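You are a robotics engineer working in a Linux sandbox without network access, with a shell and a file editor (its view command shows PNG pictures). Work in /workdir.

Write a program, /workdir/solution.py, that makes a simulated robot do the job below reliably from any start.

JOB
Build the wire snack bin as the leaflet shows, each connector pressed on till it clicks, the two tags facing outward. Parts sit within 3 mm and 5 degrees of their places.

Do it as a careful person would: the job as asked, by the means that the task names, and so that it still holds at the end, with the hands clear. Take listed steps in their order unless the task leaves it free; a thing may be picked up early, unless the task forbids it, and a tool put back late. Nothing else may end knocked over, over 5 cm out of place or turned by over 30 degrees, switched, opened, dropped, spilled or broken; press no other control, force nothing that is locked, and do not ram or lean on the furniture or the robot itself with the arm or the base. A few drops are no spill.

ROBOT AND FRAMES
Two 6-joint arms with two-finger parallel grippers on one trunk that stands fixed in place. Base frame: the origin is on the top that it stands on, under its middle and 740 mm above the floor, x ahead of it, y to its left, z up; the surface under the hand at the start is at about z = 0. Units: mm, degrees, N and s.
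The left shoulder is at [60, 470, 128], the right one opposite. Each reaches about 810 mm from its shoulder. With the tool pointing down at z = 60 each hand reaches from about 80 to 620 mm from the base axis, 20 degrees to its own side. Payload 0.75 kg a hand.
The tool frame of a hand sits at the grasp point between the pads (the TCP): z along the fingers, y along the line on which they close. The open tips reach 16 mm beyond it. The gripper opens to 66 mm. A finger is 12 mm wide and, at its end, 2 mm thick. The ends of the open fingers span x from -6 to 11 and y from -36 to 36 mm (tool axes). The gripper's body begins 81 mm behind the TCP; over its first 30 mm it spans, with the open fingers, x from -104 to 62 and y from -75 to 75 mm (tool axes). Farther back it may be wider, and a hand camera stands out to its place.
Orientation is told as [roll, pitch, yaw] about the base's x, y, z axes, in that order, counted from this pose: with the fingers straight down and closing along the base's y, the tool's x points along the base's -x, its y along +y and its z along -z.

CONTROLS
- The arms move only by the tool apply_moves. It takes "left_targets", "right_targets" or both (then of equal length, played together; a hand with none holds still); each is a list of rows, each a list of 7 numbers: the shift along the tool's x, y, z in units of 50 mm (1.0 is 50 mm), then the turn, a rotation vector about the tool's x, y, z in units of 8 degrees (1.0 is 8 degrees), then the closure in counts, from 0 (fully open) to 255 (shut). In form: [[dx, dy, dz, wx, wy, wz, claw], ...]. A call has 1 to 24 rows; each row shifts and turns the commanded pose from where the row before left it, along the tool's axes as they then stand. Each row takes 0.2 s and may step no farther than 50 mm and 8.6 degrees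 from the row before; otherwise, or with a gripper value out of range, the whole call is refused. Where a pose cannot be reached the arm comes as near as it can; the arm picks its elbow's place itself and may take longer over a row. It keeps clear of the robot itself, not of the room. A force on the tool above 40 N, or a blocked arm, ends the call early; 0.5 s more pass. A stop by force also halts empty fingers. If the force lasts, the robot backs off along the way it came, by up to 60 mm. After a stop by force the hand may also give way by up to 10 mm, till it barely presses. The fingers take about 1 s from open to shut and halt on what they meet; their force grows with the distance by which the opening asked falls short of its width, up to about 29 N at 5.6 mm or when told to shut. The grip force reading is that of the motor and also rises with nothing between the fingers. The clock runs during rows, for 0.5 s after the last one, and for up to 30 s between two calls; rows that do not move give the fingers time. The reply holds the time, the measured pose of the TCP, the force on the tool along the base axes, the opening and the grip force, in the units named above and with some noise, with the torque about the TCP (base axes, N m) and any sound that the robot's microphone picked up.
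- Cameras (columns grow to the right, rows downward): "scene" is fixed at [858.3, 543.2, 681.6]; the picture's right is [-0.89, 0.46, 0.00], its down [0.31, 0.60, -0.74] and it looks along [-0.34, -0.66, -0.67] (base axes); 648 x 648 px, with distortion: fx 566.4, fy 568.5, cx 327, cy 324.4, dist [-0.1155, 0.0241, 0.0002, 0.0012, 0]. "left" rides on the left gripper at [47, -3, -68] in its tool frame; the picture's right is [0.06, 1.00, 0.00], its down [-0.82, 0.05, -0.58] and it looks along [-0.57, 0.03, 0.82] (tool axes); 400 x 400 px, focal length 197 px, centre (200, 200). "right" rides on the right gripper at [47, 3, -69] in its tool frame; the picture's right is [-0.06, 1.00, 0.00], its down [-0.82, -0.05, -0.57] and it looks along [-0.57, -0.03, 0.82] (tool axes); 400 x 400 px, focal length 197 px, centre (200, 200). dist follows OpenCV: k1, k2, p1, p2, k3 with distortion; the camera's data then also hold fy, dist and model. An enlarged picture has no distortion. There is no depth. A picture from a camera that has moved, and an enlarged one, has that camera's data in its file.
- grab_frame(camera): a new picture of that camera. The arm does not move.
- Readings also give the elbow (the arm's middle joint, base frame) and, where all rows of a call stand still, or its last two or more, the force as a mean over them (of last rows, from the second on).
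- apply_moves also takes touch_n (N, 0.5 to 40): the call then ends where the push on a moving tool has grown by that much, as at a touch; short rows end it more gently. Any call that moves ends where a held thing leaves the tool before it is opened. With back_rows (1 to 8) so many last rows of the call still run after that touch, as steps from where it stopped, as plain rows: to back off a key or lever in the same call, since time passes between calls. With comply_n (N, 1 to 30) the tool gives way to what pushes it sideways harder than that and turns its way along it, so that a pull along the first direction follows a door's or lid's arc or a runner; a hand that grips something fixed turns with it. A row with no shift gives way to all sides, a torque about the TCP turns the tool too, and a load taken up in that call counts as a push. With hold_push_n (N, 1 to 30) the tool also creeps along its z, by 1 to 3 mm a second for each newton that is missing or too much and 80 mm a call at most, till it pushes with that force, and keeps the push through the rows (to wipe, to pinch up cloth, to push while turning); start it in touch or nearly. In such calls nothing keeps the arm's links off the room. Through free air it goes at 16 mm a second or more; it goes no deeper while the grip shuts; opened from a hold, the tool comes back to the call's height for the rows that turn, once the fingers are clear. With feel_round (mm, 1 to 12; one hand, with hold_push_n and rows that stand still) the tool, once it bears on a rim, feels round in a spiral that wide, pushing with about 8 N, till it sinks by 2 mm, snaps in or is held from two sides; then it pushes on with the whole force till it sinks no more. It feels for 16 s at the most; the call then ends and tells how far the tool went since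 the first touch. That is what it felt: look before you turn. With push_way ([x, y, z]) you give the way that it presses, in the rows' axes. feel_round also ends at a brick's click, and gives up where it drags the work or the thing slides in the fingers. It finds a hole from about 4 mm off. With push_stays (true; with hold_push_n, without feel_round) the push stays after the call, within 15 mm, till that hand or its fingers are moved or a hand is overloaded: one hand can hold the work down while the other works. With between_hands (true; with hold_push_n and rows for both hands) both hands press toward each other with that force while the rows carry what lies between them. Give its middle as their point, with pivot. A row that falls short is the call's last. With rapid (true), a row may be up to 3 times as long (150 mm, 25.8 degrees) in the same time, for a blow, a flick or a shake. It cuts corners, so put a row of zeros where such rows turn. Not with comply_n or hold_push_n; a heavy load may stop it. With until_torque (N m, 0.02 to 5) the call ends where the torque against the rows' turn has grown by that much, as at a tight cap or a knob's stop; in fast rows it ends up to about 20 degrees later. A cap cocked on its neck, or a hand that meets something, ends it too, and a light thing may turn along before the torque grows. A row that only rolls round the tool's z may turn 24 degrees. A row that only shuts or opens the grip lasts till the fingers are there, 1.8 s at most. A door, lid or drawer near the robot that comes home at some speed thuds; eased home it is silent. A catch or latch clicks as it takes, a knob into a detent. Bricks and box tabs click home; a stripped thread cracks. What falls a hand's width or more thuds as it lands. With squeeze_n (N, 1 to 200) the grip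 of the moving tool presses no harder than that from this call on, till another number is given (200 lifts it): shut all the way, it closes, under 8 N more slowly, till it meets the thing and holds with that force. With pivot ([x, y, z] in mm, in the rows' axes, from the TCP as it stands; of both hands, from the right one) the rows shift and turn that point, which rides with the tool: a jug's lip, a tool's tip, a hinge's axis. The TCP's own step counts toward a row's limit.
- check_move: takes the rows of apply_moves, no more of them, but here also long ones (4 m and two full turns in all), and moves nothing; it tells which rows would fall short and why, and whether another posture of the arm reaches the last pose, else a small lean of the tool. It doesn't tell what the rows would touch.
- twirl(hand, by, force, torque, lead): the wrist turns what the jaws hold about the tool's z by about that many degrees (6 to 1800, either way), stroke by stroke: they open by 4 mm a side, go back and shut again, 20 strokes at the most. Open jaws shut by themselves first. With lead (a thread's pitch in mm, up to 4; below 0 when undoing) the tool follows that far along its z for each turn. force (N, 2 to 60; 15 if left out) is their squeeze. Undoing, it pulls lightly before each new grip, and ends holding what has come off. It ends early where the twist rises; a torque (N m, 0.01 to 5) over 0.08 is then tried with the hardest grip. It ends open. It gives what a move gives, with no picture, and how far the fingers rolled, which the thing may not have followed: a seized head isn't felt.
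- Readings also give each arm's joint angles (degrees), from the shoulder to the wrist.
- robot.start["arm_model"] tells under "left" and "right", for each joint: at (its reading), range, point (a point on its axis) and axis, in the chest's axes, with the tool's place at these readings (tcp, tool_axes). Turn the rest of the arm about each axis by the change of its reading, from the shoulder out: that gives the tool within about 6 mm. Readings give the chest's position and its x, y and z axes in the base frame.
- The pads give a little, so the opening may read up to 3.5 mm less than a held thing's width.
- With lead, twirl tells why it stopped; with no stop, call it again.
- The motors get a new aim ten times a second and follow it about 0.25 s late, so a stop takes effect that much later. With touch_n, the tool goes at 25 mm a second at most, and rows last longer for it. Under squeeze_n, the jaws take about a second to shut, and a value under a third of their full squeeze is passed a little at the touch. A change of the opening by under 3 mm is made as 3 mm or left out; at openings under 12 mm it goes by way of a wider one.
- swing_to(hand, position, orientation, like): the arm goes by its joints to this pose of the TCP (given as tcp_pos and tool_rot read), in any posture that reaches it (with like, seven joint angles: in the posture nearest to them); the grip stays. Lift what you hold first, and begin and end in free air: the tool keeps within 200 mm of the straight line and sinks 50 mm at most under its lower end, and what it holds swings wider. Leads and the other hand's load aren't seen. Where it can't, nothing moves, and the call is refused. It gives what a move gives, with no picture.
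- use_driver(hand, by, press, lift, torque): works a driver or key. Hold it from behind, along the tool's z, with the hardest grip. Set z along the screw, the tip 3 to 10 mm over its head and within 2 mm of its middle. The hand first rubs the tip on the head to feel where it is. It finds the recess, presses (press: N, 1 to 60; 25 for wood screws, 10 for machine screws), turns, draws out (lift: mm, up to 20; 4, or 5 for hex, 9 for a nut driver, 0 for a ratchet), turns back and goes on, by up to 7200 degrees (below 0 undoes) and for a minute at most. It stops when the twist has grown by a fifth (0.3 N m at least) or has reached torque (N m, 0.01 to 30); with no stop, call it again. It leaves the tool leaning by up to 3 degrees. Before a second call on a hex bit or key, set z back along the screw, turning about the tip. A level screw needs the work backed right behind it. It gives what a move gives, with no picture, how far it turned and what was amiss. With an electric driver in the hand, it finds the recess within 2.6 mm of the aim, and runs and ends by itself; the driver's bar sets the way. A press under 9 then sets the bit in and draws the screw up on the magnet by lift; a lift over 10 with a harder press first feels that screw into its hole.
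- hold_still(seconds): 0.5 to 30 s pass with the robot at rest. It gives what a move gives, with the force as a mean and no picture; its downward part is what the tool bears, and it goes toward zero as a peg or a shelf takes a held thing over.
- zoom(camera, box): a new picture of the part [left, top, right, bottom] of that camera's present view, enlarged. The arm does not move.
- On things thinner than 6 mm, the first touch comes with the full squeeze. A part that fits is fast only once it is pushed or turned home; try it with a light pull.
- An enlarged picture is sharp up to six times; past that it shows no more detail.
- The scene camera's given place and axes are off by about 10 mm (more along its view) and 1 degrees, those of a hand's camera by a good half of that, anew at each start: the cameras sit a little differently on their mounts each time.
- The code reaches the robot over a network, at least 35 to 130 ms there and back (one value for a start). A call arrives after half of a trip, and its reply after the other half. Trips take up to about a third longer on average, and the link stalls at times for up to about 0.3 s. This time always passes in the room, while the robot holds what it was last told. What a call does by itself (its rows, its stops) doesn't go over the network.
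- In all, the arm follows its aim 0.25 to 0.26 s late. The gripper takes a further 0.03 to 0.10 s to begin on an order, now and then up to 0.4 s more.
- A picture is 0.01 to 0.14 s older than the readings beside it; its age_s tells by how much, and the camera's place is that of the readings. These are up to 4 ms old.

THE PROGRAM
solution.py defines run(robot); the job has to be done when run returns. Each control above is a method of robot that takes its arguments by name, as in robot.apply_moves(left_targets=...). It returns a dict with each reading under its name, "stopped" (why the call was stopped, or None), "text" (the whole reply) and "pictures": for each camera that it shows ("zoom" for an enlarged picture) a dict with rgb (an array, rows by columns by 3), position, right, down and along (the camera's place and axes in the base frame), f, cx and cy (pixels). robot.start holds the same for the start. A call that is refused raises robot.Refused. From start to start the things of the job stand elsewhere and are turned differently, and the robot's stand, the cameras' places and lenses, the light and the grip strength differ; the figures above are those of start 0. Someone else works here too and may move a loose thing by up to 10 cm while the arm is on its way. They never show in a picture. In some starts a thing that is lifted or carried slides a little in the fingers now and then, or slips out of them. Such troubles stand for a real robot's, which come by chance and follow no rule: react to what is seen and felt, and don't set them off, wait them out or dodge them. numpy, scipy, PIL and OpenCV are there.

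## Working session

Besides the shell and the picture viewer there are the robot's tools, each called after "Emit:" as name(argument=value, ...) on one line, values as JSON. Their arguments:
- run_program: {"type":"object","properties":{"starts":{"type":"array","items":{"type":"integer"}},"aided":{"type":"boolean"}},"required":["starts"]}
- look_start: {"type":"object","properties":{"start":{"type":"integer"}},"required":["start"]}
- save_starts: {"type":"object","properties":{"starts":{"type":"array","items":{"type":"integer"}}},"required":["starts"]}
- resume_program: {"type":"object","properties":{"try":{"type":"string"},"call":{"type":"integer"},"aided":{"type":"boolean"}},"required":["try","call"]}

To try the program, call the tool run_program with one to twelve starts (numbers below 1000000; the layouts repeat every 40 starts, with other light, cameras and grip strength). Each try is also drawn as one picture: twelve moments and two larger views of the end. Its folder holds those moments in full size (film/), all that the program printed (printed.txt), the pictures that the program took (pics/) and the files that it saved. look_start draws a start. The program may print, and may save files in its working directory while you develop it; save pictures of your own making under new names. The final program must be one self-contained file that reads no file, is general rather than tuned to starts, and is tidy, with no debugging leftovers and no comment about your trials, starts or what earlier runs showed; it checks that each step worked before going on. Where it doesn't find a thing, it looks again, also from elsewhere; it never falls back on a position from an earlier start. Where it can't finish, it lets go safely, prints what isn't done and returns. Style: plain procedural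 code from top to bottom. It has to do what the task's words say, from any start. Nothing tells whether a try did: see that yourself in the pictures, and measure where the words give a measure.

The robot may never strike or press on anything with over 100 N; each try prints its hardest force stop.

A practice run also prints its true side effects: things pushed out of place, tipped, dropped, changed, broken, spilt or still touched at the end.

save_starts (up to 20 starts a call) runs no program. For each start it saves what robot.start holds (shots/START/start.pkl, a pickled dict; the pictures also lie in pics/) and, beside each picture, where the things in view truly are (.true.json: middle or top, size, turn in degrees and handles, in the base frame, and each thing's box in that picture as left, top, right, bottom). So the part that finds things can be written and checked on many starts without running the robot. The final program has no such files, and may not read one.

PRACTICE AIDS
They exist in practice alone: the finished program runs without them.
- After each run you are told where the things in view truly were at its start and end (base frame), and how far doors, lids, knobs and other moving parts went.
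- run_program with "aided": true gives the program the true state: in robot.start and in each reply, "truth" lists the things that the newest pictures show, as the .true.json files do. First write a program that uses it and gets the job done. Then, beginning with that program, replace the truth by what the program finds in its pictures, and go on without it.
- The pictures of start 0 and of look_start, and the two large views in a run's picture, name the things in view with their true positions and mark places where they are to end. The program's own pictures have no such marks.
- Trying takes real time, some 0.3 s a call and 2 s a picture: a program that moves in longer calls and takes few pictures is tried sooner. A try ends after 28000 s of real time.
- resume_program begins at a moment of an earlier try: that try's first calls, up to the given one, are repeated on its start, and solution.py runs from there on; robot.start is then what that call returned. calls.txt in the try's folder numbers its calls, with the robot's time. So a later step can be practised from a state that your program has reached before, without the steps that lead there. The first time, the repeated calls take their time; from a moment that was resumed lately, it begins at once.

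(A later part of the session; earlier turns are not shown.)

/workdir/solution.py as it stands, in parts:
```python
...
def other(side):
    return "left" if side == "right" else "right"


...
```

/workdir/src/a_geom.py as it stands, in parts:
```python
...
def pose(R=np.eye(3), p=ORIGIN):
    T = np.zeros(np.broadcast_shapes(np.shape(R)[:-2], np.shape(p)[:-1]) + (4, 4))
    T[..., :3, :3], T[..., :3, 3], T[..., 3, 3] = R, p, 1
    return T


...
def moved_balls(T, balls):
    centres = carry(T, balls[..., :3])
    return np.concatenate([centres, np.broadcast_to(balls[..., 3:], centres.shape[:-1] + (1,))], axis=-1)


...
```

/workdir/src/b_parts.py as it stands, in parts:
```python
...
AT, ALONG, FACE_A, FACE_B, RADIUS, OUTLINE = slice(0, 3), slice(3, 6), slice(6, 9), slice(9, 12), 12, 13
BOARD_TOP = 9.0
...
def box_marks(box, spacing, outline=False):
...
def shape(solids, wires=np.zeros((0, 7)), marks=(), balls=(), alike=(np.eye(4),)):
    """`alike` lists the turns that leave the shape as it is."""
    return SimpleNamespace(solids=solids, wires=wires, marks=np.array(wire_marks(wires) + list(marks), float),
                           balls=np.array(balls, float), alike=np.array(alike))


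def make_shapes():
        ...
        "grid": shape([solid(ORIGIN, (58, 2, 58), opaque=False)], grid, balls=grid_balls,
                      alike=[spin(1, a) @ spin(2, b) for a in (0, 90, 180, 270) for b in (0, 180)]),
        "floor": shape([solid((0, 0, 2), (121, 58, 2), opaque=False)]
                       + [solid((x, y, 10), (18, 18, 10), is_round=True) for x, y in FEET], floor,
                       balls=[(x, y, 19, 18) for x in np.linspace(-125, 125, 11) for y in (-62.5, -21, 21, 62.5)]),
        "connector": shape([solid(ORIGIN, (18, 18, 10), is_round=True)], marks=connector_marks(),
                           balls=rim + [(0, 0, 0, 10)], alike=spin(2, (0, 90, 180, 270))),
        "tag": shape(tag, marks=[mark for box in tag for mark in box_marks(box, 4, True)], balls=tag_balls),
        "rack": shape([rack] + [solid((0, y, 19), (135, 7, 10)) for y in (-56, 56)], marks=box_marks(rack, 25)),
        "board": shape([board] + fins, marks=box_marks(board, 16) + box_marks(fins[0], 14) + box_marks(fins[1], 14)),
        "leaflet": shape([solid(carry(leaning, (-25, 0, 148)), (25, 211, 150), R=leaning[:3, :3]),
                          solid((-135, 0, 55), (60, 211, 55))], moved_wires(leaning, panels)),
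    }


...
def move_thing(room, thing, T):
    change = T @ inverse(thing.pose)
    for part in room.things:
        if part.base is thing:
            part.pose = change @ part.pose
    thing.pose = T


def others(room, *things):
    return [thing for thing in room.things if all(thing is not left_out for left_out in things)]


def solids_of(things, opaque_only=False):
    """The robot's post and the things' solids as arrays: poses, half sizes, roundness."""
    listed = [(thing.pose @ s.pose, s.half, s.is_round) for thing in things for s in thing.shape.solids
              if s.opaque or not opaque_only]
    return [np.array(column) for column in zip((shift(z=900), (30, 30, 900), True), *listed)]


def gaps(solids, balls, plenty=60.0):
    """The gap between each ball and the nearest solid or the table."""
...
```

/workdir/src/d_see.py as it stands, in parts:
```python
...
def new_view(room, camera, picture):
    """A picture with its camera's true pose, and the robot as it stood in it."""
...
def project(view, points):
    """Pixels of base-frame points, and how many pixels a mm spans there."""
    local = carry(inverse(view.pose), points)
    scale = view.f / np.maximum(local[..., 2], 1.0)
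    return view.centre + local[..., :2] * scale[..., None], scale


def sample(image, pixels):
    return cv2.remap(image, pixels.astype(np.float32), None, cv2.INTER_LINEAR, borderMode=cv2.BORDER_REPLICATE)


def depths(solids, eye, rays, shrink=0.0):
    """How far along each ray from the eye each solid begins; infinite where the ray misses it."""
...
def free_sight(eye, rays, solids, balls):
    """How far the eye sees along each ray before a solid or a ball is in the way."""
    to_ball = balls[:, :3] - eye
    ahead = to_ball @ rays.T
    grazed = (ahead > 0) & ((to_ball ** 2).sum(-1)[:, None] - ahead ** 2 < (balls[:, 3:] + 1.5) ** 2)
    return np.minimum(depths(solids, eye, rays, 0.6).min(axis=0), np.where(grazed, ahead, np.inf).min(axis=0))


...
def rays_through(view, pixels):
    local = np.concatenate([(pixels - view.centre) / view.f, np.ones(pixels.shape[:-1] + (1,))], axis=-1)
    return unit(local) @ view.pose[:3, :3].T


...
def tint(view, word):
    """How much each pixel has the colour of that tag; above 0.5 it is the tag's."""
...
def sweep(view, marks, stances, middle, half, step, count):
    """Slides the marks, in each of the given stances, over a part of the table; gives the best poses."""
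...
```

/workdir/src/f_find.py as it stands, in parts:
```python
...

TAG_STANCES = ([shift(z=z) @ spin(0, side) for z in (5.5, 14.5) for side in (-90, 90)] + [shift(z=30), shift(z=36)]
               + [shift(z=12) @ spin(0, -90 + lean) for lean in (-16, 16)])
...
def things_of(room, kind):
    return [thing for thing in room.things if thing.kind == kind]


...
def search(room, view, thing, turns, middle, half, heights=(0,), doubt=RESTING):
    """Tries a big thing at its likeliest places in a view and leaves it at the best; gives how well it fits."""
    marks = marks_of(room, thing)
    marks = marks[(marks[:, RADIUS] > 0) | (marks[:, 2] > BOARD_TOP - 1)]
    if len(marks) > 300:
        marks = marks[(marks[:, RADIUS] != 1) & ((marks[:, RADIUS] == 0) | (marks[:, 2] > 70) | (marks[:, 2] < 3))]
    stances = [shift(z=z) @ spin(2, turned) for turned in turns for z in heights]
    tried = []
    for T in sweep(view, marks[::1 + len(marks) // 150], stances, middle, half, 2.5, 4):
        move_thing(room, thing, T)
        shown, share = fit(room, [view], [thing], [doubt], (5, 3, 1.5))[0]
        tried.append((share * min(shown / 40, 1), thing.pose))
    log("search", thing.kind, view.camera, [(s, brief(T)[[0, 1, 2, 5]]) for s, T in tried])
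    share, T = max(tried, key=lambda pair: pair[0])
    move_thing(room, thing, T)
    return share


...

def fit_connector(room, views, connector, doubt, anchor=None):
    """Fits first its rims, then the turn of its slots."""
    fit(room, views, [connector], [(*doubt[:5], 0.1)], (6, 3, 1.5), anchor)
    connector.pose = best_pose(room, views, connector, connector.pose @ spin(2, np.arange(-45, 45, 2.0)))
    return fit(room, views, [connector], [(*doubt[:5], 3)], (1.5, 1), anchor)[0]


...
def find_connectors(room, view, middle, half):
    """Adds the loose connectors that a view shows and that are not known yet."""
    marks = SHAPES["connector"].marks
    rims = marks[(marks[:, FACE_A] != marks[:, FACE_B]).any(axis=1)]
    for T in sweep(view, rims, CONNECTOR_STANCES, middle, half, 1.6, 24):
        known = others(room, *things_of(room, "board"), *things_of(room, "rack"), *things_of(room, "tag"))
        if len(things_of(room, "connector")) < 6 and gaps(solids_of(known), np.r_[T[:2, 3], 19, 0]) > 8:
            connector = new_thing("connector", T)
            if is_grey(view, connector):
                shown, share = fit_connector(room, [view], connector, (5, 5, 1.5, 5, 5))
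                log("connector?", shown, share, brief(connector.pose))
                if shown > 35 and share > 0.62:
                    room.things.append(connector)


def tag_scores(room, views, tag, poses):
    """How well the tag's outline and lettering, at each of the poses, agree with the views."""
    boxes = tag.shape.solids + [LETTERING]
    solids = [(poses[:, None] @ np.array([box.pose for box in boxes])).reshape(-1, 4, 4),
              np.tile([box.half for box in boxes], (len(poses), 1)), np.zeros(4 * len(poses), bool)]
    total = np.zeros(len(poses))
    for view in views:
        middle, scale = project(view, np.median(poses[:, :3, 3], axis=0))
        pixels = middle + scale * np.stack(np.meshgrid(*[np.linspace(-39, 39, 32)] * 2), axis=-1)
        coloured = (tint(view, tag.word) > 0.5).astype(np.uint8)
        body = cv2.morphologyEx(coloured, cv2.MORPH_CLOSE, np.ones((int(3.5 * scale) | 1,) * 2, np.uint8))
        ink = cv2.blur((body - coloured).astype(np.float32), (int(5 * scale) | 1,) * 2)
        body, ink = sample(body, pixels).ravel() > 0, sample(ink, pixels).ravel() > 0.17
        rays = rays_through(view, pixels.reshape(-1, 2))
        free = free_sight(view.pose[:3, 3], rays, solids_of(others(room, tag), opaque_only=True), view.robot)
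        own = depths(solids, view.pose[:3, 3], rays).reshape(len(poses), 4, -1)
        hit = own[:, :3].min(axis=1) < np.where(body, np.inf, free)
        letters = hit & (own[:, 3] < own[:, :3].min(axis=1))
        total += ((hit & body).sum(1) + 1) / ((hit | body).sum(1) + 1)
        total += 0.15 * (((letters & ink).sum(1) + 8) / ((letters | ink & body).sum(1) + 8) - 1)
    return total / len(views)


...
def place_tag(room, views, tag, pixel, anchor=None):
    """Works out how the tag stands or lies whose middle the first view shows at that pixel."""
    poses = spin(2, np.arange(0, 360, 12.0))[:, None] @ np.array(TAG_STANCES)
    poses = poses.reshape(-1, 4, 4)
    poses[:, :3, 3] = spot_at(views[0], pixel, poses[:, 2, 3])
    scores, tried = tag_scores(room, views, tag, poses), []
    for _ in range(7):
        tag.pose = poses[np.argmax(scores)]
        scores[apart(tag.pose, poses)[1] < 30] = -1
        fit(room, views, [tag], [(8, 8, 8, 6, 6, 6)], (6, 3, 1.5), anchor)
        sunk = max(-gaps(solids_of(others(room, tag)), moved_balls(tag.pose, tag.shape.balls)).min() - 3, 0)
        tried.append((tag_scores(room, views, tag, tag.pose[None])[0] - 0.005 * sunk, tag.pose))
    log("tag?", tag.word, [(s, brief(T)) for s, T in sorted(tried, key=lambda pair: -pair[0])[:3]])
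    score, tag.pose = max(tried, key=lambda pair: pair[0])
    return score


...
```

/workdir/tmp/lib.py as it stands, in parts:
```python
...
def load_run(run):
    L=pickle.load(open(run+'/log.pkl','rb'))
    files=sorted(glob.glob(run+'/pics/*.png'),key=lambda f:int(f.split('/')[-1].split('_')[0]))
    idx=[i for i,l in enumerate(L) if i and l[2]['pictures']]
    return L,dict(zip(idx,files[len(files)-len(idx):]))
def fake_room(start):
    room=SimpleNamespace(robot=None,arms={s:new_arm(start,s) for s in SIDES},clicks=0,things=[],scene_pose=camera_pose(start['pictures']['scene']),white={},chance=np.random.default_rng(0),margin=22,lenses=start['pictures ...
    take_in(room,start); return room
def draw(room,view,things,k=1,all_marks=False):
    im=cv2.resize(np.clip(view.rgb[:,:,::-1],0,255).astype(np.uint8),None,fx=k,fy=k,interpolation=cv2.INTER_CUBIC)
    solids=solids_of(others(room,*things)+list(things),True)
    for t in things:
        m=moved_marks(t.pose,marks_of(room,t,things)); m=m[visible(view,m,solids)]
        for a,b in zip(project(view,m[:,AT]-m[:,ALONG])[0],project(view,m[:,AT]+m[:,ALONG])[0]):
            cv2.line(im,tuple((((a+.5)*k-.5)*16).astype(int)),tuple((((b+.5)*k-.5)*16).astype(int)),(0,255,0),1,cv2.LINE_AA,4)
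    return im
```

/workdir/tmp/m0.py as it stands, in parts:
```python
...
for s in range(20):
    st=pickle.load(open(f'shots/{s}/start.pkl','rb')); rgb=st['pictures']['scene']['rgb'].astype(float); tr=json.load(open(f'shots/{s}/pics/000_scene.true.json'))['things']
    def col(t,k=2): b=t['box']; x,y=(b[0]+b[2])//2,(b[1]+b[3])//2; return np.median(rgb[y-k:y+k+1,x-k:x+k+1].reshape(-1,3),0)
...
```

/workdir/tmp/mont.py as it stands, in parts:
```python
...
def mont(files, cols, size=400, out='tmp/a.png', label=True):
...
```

```bash
cd /workdir && python3 - <<'EOF'
p='src/b_parts.py'; s=open(p).read()
s=s.replace("marks=box_marks(board, 16) + box_marks(fins[0], 14) + box_marks(fins[1], 14))","marks=box_marks(board, 16, True) + [mark for fin in fins for mark in box_marks(fin, 9)\n                                                             if mark[2] > BOARD_TOP + 1])")
s=s.replace("marks=box_marks(rack, 25))","marks=box_marks(rack, 25, True))")
open(p,'w').write(s)
p='src/f_find.py'; s=open(p).read()
s=s.replace("""    marks = marks[(marks[:, RADIUS] > 0) | (marks[:, 2] > BOARD_TOP - 1)]
""","")
s=s.replace("""    for T in sweep(view, marks[::1 + len(marks) // 150], stances, middle, half, 2.5, 4):
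        move_thing(room, thing, T)
        shown, share = fit(room, [view], [thing], [doubt], (5, 3, 1.5))[0]
        tried.append((share * min(shown / 40, 1), thing.pose))
""","""    taken = solids_of([other for other in others(room, thing) if other.base is None and other.kind in BIG])
    for rank, T in enumerate(sweep(view, marks[::1 + len(marks) // 200], stances, middle, half, 2.5, 5)):
        move_thing(room, thing, T)
        shown, share = fit(room, [view], [thing], [doubt], (5, 3, 1.5))[0]
        has_room = gaps(taken, np.r_[T[:2, 3], 40, 0]) > 39
        tried.append((has_room * share * min(shown / 40, 1) - 0.01 * rank, thing.pose))
""")
s=s.replace("TAG_STANCES =",'BIG = ("floor", "rack", "board", "leaflet")\nTAG_STANCES =',1)
s=s.replace('''def fit_connector(''','''def lower_onto(room, thing, eye):
    """One picture leaves the distance open: the thing goes along the line of sight till it rests on something."""
    sight = thing.pose[:3, 3] - eye
    poses = pose(p=np.outer(np.arange(2, 45, 0.5) - thing.pose[2, 3], sight / sight[2])) @ thing.pose
    supports = solids_of(things_of(room, "board") + things_of(room, "rack"))
    gap = gaps(supports, moved_balls(poses, thing.shape.balls)).min(axis=1)
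    thing.pose = poses[np.argmax((gap > -1.6) & ((gap > -0.3) | (np.roll(gap, -1) <= gap)))]


def fit_connector(''')
s=s.replace('''                shown, share = fit_connector(room, [view], connector, (5, 5, 1.5, 5, 5))
''','''                shown, share = fit_connector(room, [view], connector, (5, 5, 1.5, 5, 5))
                lower_onto(room, connector, view.pose[:3, 3])
''')
i=s.index("        coloured = (tint"); j=s.index("    return total / len(views)")
s=s[:i]+'''        body, ink = body_and_ink(view, tag.word, scale)
        body, ink = sample(body, pixels).ravel() > 0, sample(ink, pixels).ravel()
        eye, rays = view.pose[:3, 3], rays_through(view, pixels.reshape(-1, 2))
        around = solids_of(others(room, tag), opaque_only=True)
        free = np.where(body, depths(around, eye, rays, 1.5).min(axis=0) + 4, free_sight(eye, rays, around, view.robot))
        own = depths(solids, eye, rays).reshape(len(poses), 4, -1)
        hit = own[:, :3].min(axis=1) < free
        letters = hit & body & (own[:, 3] < own[:, :3].min(axis=1))
        total += ((hit & body).sum(1) + 1 + letters @ (2 * ink - 0.8)) / ((hit | body).sum(1) + 1)
'''+s[j:]
s=s.replace('''def tag_scores(''','''def body_and_ink(view, word, scale):
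    """Where a picture shows the tag, and how much like lettering it looks there."""
    if (word, "ink") not in view.maps:
        coloured, kernel = (tint(view, word) > 0.5).astype(np.uint8), np.ones((int(3.5 * scale) | 1,) * 2, np.uint8)
        body = cv2.morphologyEx(coloured, cv2.MORPH_CLOSE, kernel)
        shade = view.logs.mean(axis=2)
        strokes = cv2.morphologyEx(shade, cv2.MORPH_CLOSE, kernel) - cv2.morphologyEx(shade, cv2.MORPH_OPEN, kernel)
        ink = cv2.blur(np.clip((strokes - 0.06) / 0.1, 0, 1) * cv2.erode(body, kernel), kernel.shape)
        view.maps[word, "ink"] = body, ink
    return view.maps[word, "ink"]


def tag_scores(''')
s=s.replace('''        sunk = max(-gaps(solids_of(others(room, tag)), moved_balls(tag.pose, tag.shape.balls)).min() - 3, 0)
        tried.append((tag_scores(room, views, tag, tag.pose[None])[0] - 0.005 * sunk, tag.pose))''','''        if len(views) == 1:
            lower_onto(room, tag, views[0].pose[:3, 3])
        tried.append((tag_scores(room, views, tag, tag.pose[None])[0], tag.pose))''')
open(p,'w').write(s)
EOF
sed -i 's/^def draw/def grep_log(t):\n    pass\ndef draw/' tmp/lib.py
rm -f tmp/a.png; python3 tmp/s1.py 2 8 9 10 11 17 | grep -v 'search floor\|^\[(\|connector?'
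```

```text
--- 2 {'scene': array([205.7, 202.5, 192.9], dtype=float32)}
search rack scene [[0.98, [469.6, -278.2, 0.2, 9.2]], [0.74, [433.1, -284.3, 0.2, 9.2]], [0.91, [506.0, -272.2, 0.2, 9.3]], [0.9, [542.3, -266.2, 0.1, 9.3]], [0.57, [396.3, -290.0, 0.1, 9.2]]]
search leaflet scene [[0.84, [283.1, -20.6, 5.9, -1.7]], [0.71, [279.3, -120.5, 5.8, -1.8]], [0.6, [288.4, 81.6, -0.5, -1.7]], [0.53, [290.4, 179.2, 5.6, -1.5]], [0.61, [274.5, -220.2, 5.2, -2.0]]]
search board scene [[0.62, [475.7, 306.5, 0.2, -0.2]], [0.42, [584.5, 123.6, 0.1, 179.5]], [0.34, [585.2, 308.8, -0.0, 179.7]], [0.38, [582.4, 83.5, 0.0, -178.1]], [0.25, [582.9, 496.0, 0.0, -179.3]]]
tag? sweet [[1.05, [450.6, 266.5, 15.0, -90.6, -0.1, -111.6]], [1.05, [450.6, 266.4, 15.0, -90.8, 1.0, -112.1]], [0.92, [450.7, 266.6, 15.0, 89.6, -0.4, -111.1]]]
tag? salty [[1.03, [405.5, 294.4, 15.0, -90.4, -2.0, 95.6]], [0.9, [404.3, 294.4, 19.0, 103.7, -0.2, -82.7]], [0.89, [403.8, 292.8, 16.5, 92.1, -3.0, 96.2]]]
    connector [ 1.5 -0.7  0.5] -3 89.0 1 0
    connector [ 2.  -2.3  1. ] 26 25.0 1 0
    connector [0.6 3.2 0. ] 178 177.0 26 24
    connector [ 1.1 -0.8  0.5] -15 -92.0 1 0
    connector [ 0.9 -1.3  0.5] -7 82.0 1 0
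    connector [ 1.5 -2.4  1. ] 6 -172.0 1 0
    tag [ 0.6 -0.5  1. ] -112 -112.0 91 90
    tag [1.5 0.4 1. ] 96 96.0 90 90
time 7.799012184143066 3.5929410457611084 0.4383811950683594
--- 8 {'scene': array([180. , 190. , 195.5], dtype=float32)}
search rack scene [[0.98, [536.3, -223.5, -0.2, 16.9]], [0.79, [500.9, -234.3, -0.2, 16.9]], [0.92, [572.0, -212.7, -0.2, 16.9]], [0.85, [607.6, -201.4, -0.1, 16.9]], [0.83, [643.0, -191.0, -0.2, 16.8]]]
search leaflet scene [[0.74, [304.5, 132.0, -2.8, 14.9]], [0.63, [280.2, 230.1, -0.8, 15.0]], [0.57, [330.8, 34.1, -2.8, 14.7]], [0.53, [257.2, 328.3, 2.7, 15.3]], [0.49, [356.2, -64.0, -3.8, 14.9]]]
search board scene [[0.58, [516.9, 357.8, 0.4, -2.4]], [-0.01, [639.3, -169.9, -0.0, 90.5]], [-0.02, [629.7, 125.6, -0.0, 178.3]], [0.27, [635.7, 308.9, -0.0, 90.4]], [-0.04, [537.5, 123.4, 0.0, 179.0]]]
tag? sweet [[1.04, [513.8, 465.6, 11.5, -108.7, 0.0, -26.2]], [0.95, [515.5, 467.9, 13.5, 72.6, 7.5, -25.7]], [0.88, [515.6, 466.8, 13.5, 96.9, -5.4, 151.5]]]
tag? salty [[1.02, [441.3, 475.0, 9.5, -91.3, -10.8, -54.2]], [0.96, [442.6, 474.5, 13.5, 86.7, -6.4, -143.8]], [0.94, [443.2, 474.2, 16.0, 101.1, 6.2, 34.8]]]
    connector [-2.6  1.   1. ] -33 112.0 3 0
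    connector [-2.1  1.1  1. ] -20 -158.0 2 0
    connector [-4.   0.8  1. ] -29 -148.0 2 0
    connector [-1.5  1.3  2.5] -37 111.0 8 0
    connector [-2.8 -1.8  2.5] 133 -6.0 8 0
    connector [-2.  1.  1.] -33 176.0 2 0
    tag [-4.2  1.6 -0.5] -26 -27.0 109 109
    tag [-4.7  0.   3.5] -54 -55.0 91 91
time 6.8806312084198 3.192108392715454 0.41571617126464844
--- 9 {'scene': array([225.7, 223.1, 214.7], dtype=float32)}
search rack scene [[0.97, [472.8, -215.7, 0.2, 9.9]], [0.82, [509.3, -209.4, 0.3, 9.8]], [0.83, [545.1, -204.1, 0.0, 9.8]], [0.73, [435.9, -222.5, 0.1, 9.9]], [0.83, [581.9, -197.3, 0.2, 9.8]]]
search leaflet scene [[0.88, [279.1, 91.6, 3.5, -4.4]], [0.57, [272.3, -9.7, -3.3, -4.5]], [0.79, [286.6, 192.2, 3.3, -4.2]], [0.76, [293.1, 293.0, 2.2, -4.1]], [0.39, [263.8, -110.9, -3.5, -4.7]]]
search board scene [[0.52, [474.7, 309.4, 0.3, 0.3]], [-0.01, [486.0, -137.4, -0.0, -78.6]], [-0.02, [427.7, -238.8, 0.0, -169.9]], [-0.03, [457.2, -233.8, 0.0, 9.7]], [-0.04, [456.6, -28.6, 0.0, -78.6]]]
tag? sweet [[0.88, [376.3, 353.8, 36.5, -4.0, 2.9, 91.2]], [0.86, [376.2, 353.5, 36.0, 4.0, -3.7, -88.6]], [0.49, [368.4, 358.4, 26.0, -102.9, -1.5, 89.6]]]
tag? salty [[0.88, [414.9, 211.5, 15.5, 97.5, 6.6, 9.9]], [0.86, [415.5, 211.5, 15.5, 86.9, -4.2, -170.2]], [0.83, [415.6, 212.5, 18.0, 99.8, -0.0, -73.0]]]
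    connector [-0.4 -0.2  0.5] -3 -93.0 0 0
    connector [-0.7 -0.4  0.5] -43 46.0 2 0
    connector [-0.2 -0.5  0.5] -15 179.0 1 0
    connector [-0.6 -0.2  0.5] -33 -100.0 2 0
    connector [-0.2 -0.2  0.5] 115 117.0 25 22
    connector [-0.7  0.2  2. ] 74 112.0 21 23
    tag [ 1.3 -1.2  0.5] 91 90.0 5 0
    tag [-0.1 -0.5  3.5] 10 -172.0 97 107
time 6.937731027603149 3.061890125274658 0.3882560729980469
--- 10 {'scene': array([198.4, 190.8, 186. ], dtype=float32)}
search rack scene [[1.0, [521.0, -169.2, 0.1, -3.4]], [0.92, [557.3, -172.3, -0.1, -3.4]], [0.77, [483.5, -167.6, -0.0, -3.4]], [0.7, [446.7, -165.5, -0.0, -3.6]], [0.88, [594.2, -174.7, -0.1, -3.5]]]
search leaflet scene [[0.84, [345.7, -39.7, 4.8, 0.3]], [0.69, [344.5, 60.9, 4.8, 0.5]], [0.89, [347.1, -140.0, 5.1, 0.1]], [0.5, [342.1, 161.3, 3.7, 0.6]], [0.88, [347.4, -240.5, 4.6, -0.0]]]
search board scene [[0.3, [536.2, 356.5, -0.1, -0.5]], [-0.01, [632.8, -191.0, 0.0, 179.7]], [0.06, [590.4, -53.7, -0.0, -64.4]], [-0.03, [632.6, -228.4, -0.0, 179.6]], [-0.04, [527.5, 134.9, -0.0, 111.7]]]
tag? sweet [[1.0, [436.4, 368.4, 37.0, -2.7, -0.0, 21.7]], [0.74, [436.4, 368.6, 38.5, 0.2, -1.4, -157.8]], [0.67, [420.0, 376.4, 2.0, 90.2, 8.8, 44.1]]]
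tag? salty [[1.03, [437.6, 314.5, 37.0, 0.1, -0.4, 90.7]], [0.72, [437.6, 314.5, 39.5, -3.7, 2.1, -90.2]], [0.46, [424.4, 318.7, 15.5, -94.7, -2.3, 89.8]]]
    connector [ 0.4  1.9 -1. ] 152 -27.0 21 22
    connector [1.3 0.4 0. ] -14 166.0 1 0
    connector [0.4 0.2 0.5] -37 141.0 2 0
    connector [0.4 0.2 0. ] -30 151.0 1 0
    connector [-1.2  1.7  8. ] 74 102.0 41 0
    connector [ 1.3 -0.8  0.5] -33 -34.0 2 0
    tag [ 4.4 -0.6  7. ] 22 21.0 3 3
    tag [0.6 0.5 1. ] 91 91.0 0 0
time 6.255407094955444 2.9426615238189697 0.3756887912750244
--- 11 {'scene': array([205.7, 195.1, 175.9], dtype=float32)}
search rack scene [[0.98, [480.2, -217.2, -0.1, 15.5]], [0.89, [516.1, -207.4, -0.1, 15.4]], [0.91, [551.7, -197.3, -0.0, 15.5]], [0.76, [444.6, -227.0, -0.0, 15.4]], [0.76, [588.1, -187.3, -0.0, 15.4]]]
search leaflet scene [[0.88, [264.8, -7.7, 3.2, -3.6]], [0.74, [271.5, 92.8, 3.7, -3.5]], [0.69, [258.2, -108.4, 2.9, -3.7]], [0.56, [277.3, 193.6, 3.2, -3.4]], [0.45, [251.4, -209.9, -5.7, -3.9]]]
search board scene [[0.56, [473.5, 311.9, 0.0, -0.1]], [-0.01, [495.3, -199.0, -0.0, -164.6]], [-0.02, [502.7, -225.0, 0.0, -164.6]], [-0.03, [465.6, -235.2, 0.0, -164.5]], [-0.04, [460.4, -208.8, -0.0, -164.6]]]
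tag? sweet [[0.97, [375.0, 358.2, 32.0, -0.6, 0.4, 89.9]], [0.71, [374.9, 357.9, 34.0, 6.3, -6.0, -91.4]], [0.33, [367.1, 373.7, 2.0, 6.4, 13.7, -115.3]]]
tag? salty [[0.88, [359.9, 211.6, 15.0, 86.0, -1.3, -136.1]], [0.84, [358.3, 212.0, 15.0, 92.9, 0.1, 133.6]], [0.83, [358.3, 213.4, 15.0, 99.0, 1.0, 44.2]]]
    connector [1.2 1.2 0.5] -38 -129.0 2 0
    connector [1.3 0.8 0.5] 23 -157.0 2 0
    connector [0.7 1.2 0.5] 44 -137.0 2 0
    connector [0.8 0.7 0.5] -39 140.0 2 0
    connector [ 1.7  2.  -1. ] 107 107.0 20 22
    connector [ 0.3  0.1 -1. ] -8 91.0 22 21
    tag [ 0.   3.2 -4. ] 90 90.0 1 0
    tag [1.9 1.6 4. ] -136 -46.0 86 78
time 5.798536062240601 2.9259305000305176 0.3633284568786621
--- 17 {'scene': array([213. , 214.3, 209.8], dtype=float32)}
search rack scene [[1.0, [542.8, -250.1, -0.0, 0.5]], [0.76, [578.2, -249.9, -0.3, 0.5]], [0.79, [506.5, -250.2, 0.1, 0.5]], [0.65, [615.9, -249.3, -0.3, 0.5]], [0.74, [469.4, -250.5, 0.0, 0.5]]]
search leaflet scene [[0.81, [318.0, 111.0, 3.2, -4.6]], [0.85, [326.3, 211.2, 3.2, -4.5]], [0.54, [307.4, 11.8, -3.3, -4.7]], [0.63, [336.0, 313.4, -0.6, -4.2]], [0.5, [317.5, 114.0, -5.0, -3.2]]]
search board scene [[0.57, [524.8, 359.3, 0.2, 1.1]], [-0.01, [461.7, -217.4, -0.0, 97.9]], [-0.02, [511.1, -236.6, -0.0, 0.5]], [-0.03, [462.5, -290.0, 0.0, -90.0]], [-0.04, [464.9, -96.7, -0.0, 87.8]]]
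tag? sweet [[1.07, [455.8, 412.1, 15.0, -88.4, -0.3, 95.5]], [0.96, [456.0, 411.7, 19.0, 103.2, 0.2, -84.3]], [0.93, [455.2, 410.5, 19.0, 93.3, -8.7, 92.3]]]
tag? salty [[0.53, [420.5, 318.5, 30.0, -0.7, -0.7, 90.1]], [0.48, [407.7, 331.2, 2.0, -1.2, -7.7, 77.6]], [0.46, [411.8, 328.4, 2.0, 11.7, -0.6, -83.5]]]
    connector [-2.   1.3  0.5] 21 -69.0 1 0
    connector [-1.5  0.7  0.5] -38 140.0 1 0
    connector [-1.8  1.4  0.5] 7 -81.0 1 0
    connector [-2.1  1.6  0.5] 29 -153.0 1 0
    connector [-2.  2.  0.] 7 98.0 1 0
    connector [-1.4  0.8  0. ] -19 -21.0 1 0
    tag [-2.2  1.1  1. ] 96 95.0 88 90
time 6.00188136100769 2.8371505737304688 0.3633537292480469
```

View /workdir/tmp/a.png

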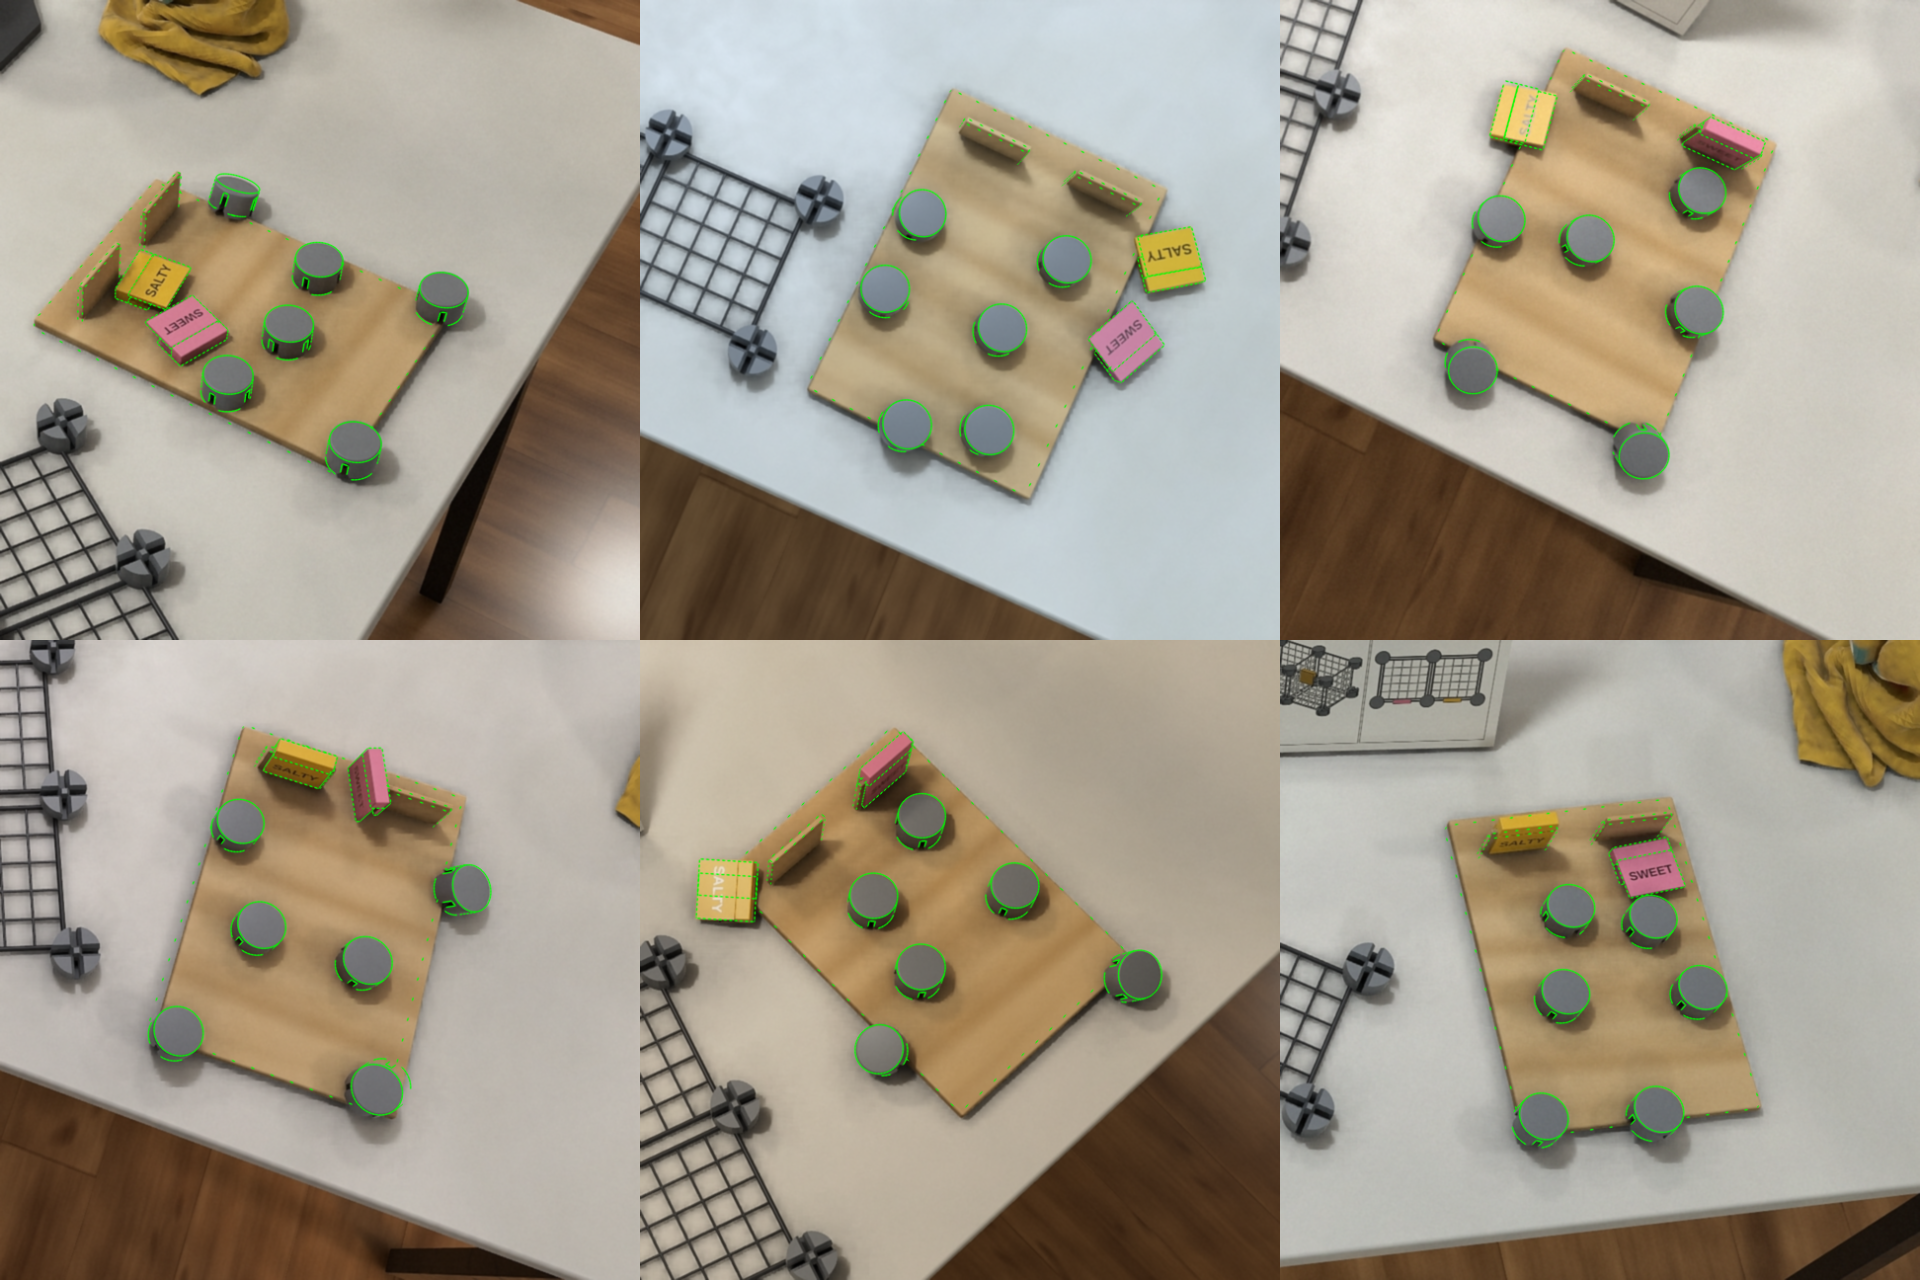

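```bash
cd /workdir && cat > tmp/s2.py <<'EOF'
exec(open('tmp/lib.py').read())
ims=[]; rows=[]
for s in range(20):
    st=pickle.load(open(f'shots/{s}/start.pkl','rb')); room=fake_room(st)
    p=st['pictures']['scene']; v=new_view(room,'scene',p); tr=json.load(open(f'shots/{s}/pics/000_scene.true.json'))['things']
    t=[t for t in tr if 'salty' in t['name']]
    if not t: continue
    b=t[0]['box']; c=((b[0]+b[2])//2,(b[1]+b[3])//2); h=int(project(v,np.array(t[0]['centre']))[1]*60)
    crop=lambda im:cv2.resize(cv2.getRectSubPix(im.astype(np.float32),(2*h,2*h),c),(190,190),interpolation=cv2.INTER_LINEAR)
    a=crop(v.rgb)[:,:,::-1].astype(np.uint8).copy(); cv2.putText(a,str(s),(3,16),0,.6,(0,0,255),2)
    m=(crop(tint(v,'salty'))*255).astype(np.uint8); m=np.dstack([m,m,np.where(m>127,255,m)])
    ims+=[a,m]
mont(ims,10,190)
EOF
rm -f tmp/a.png; python3 tmp/s2.py
```

```text
(no output)
```

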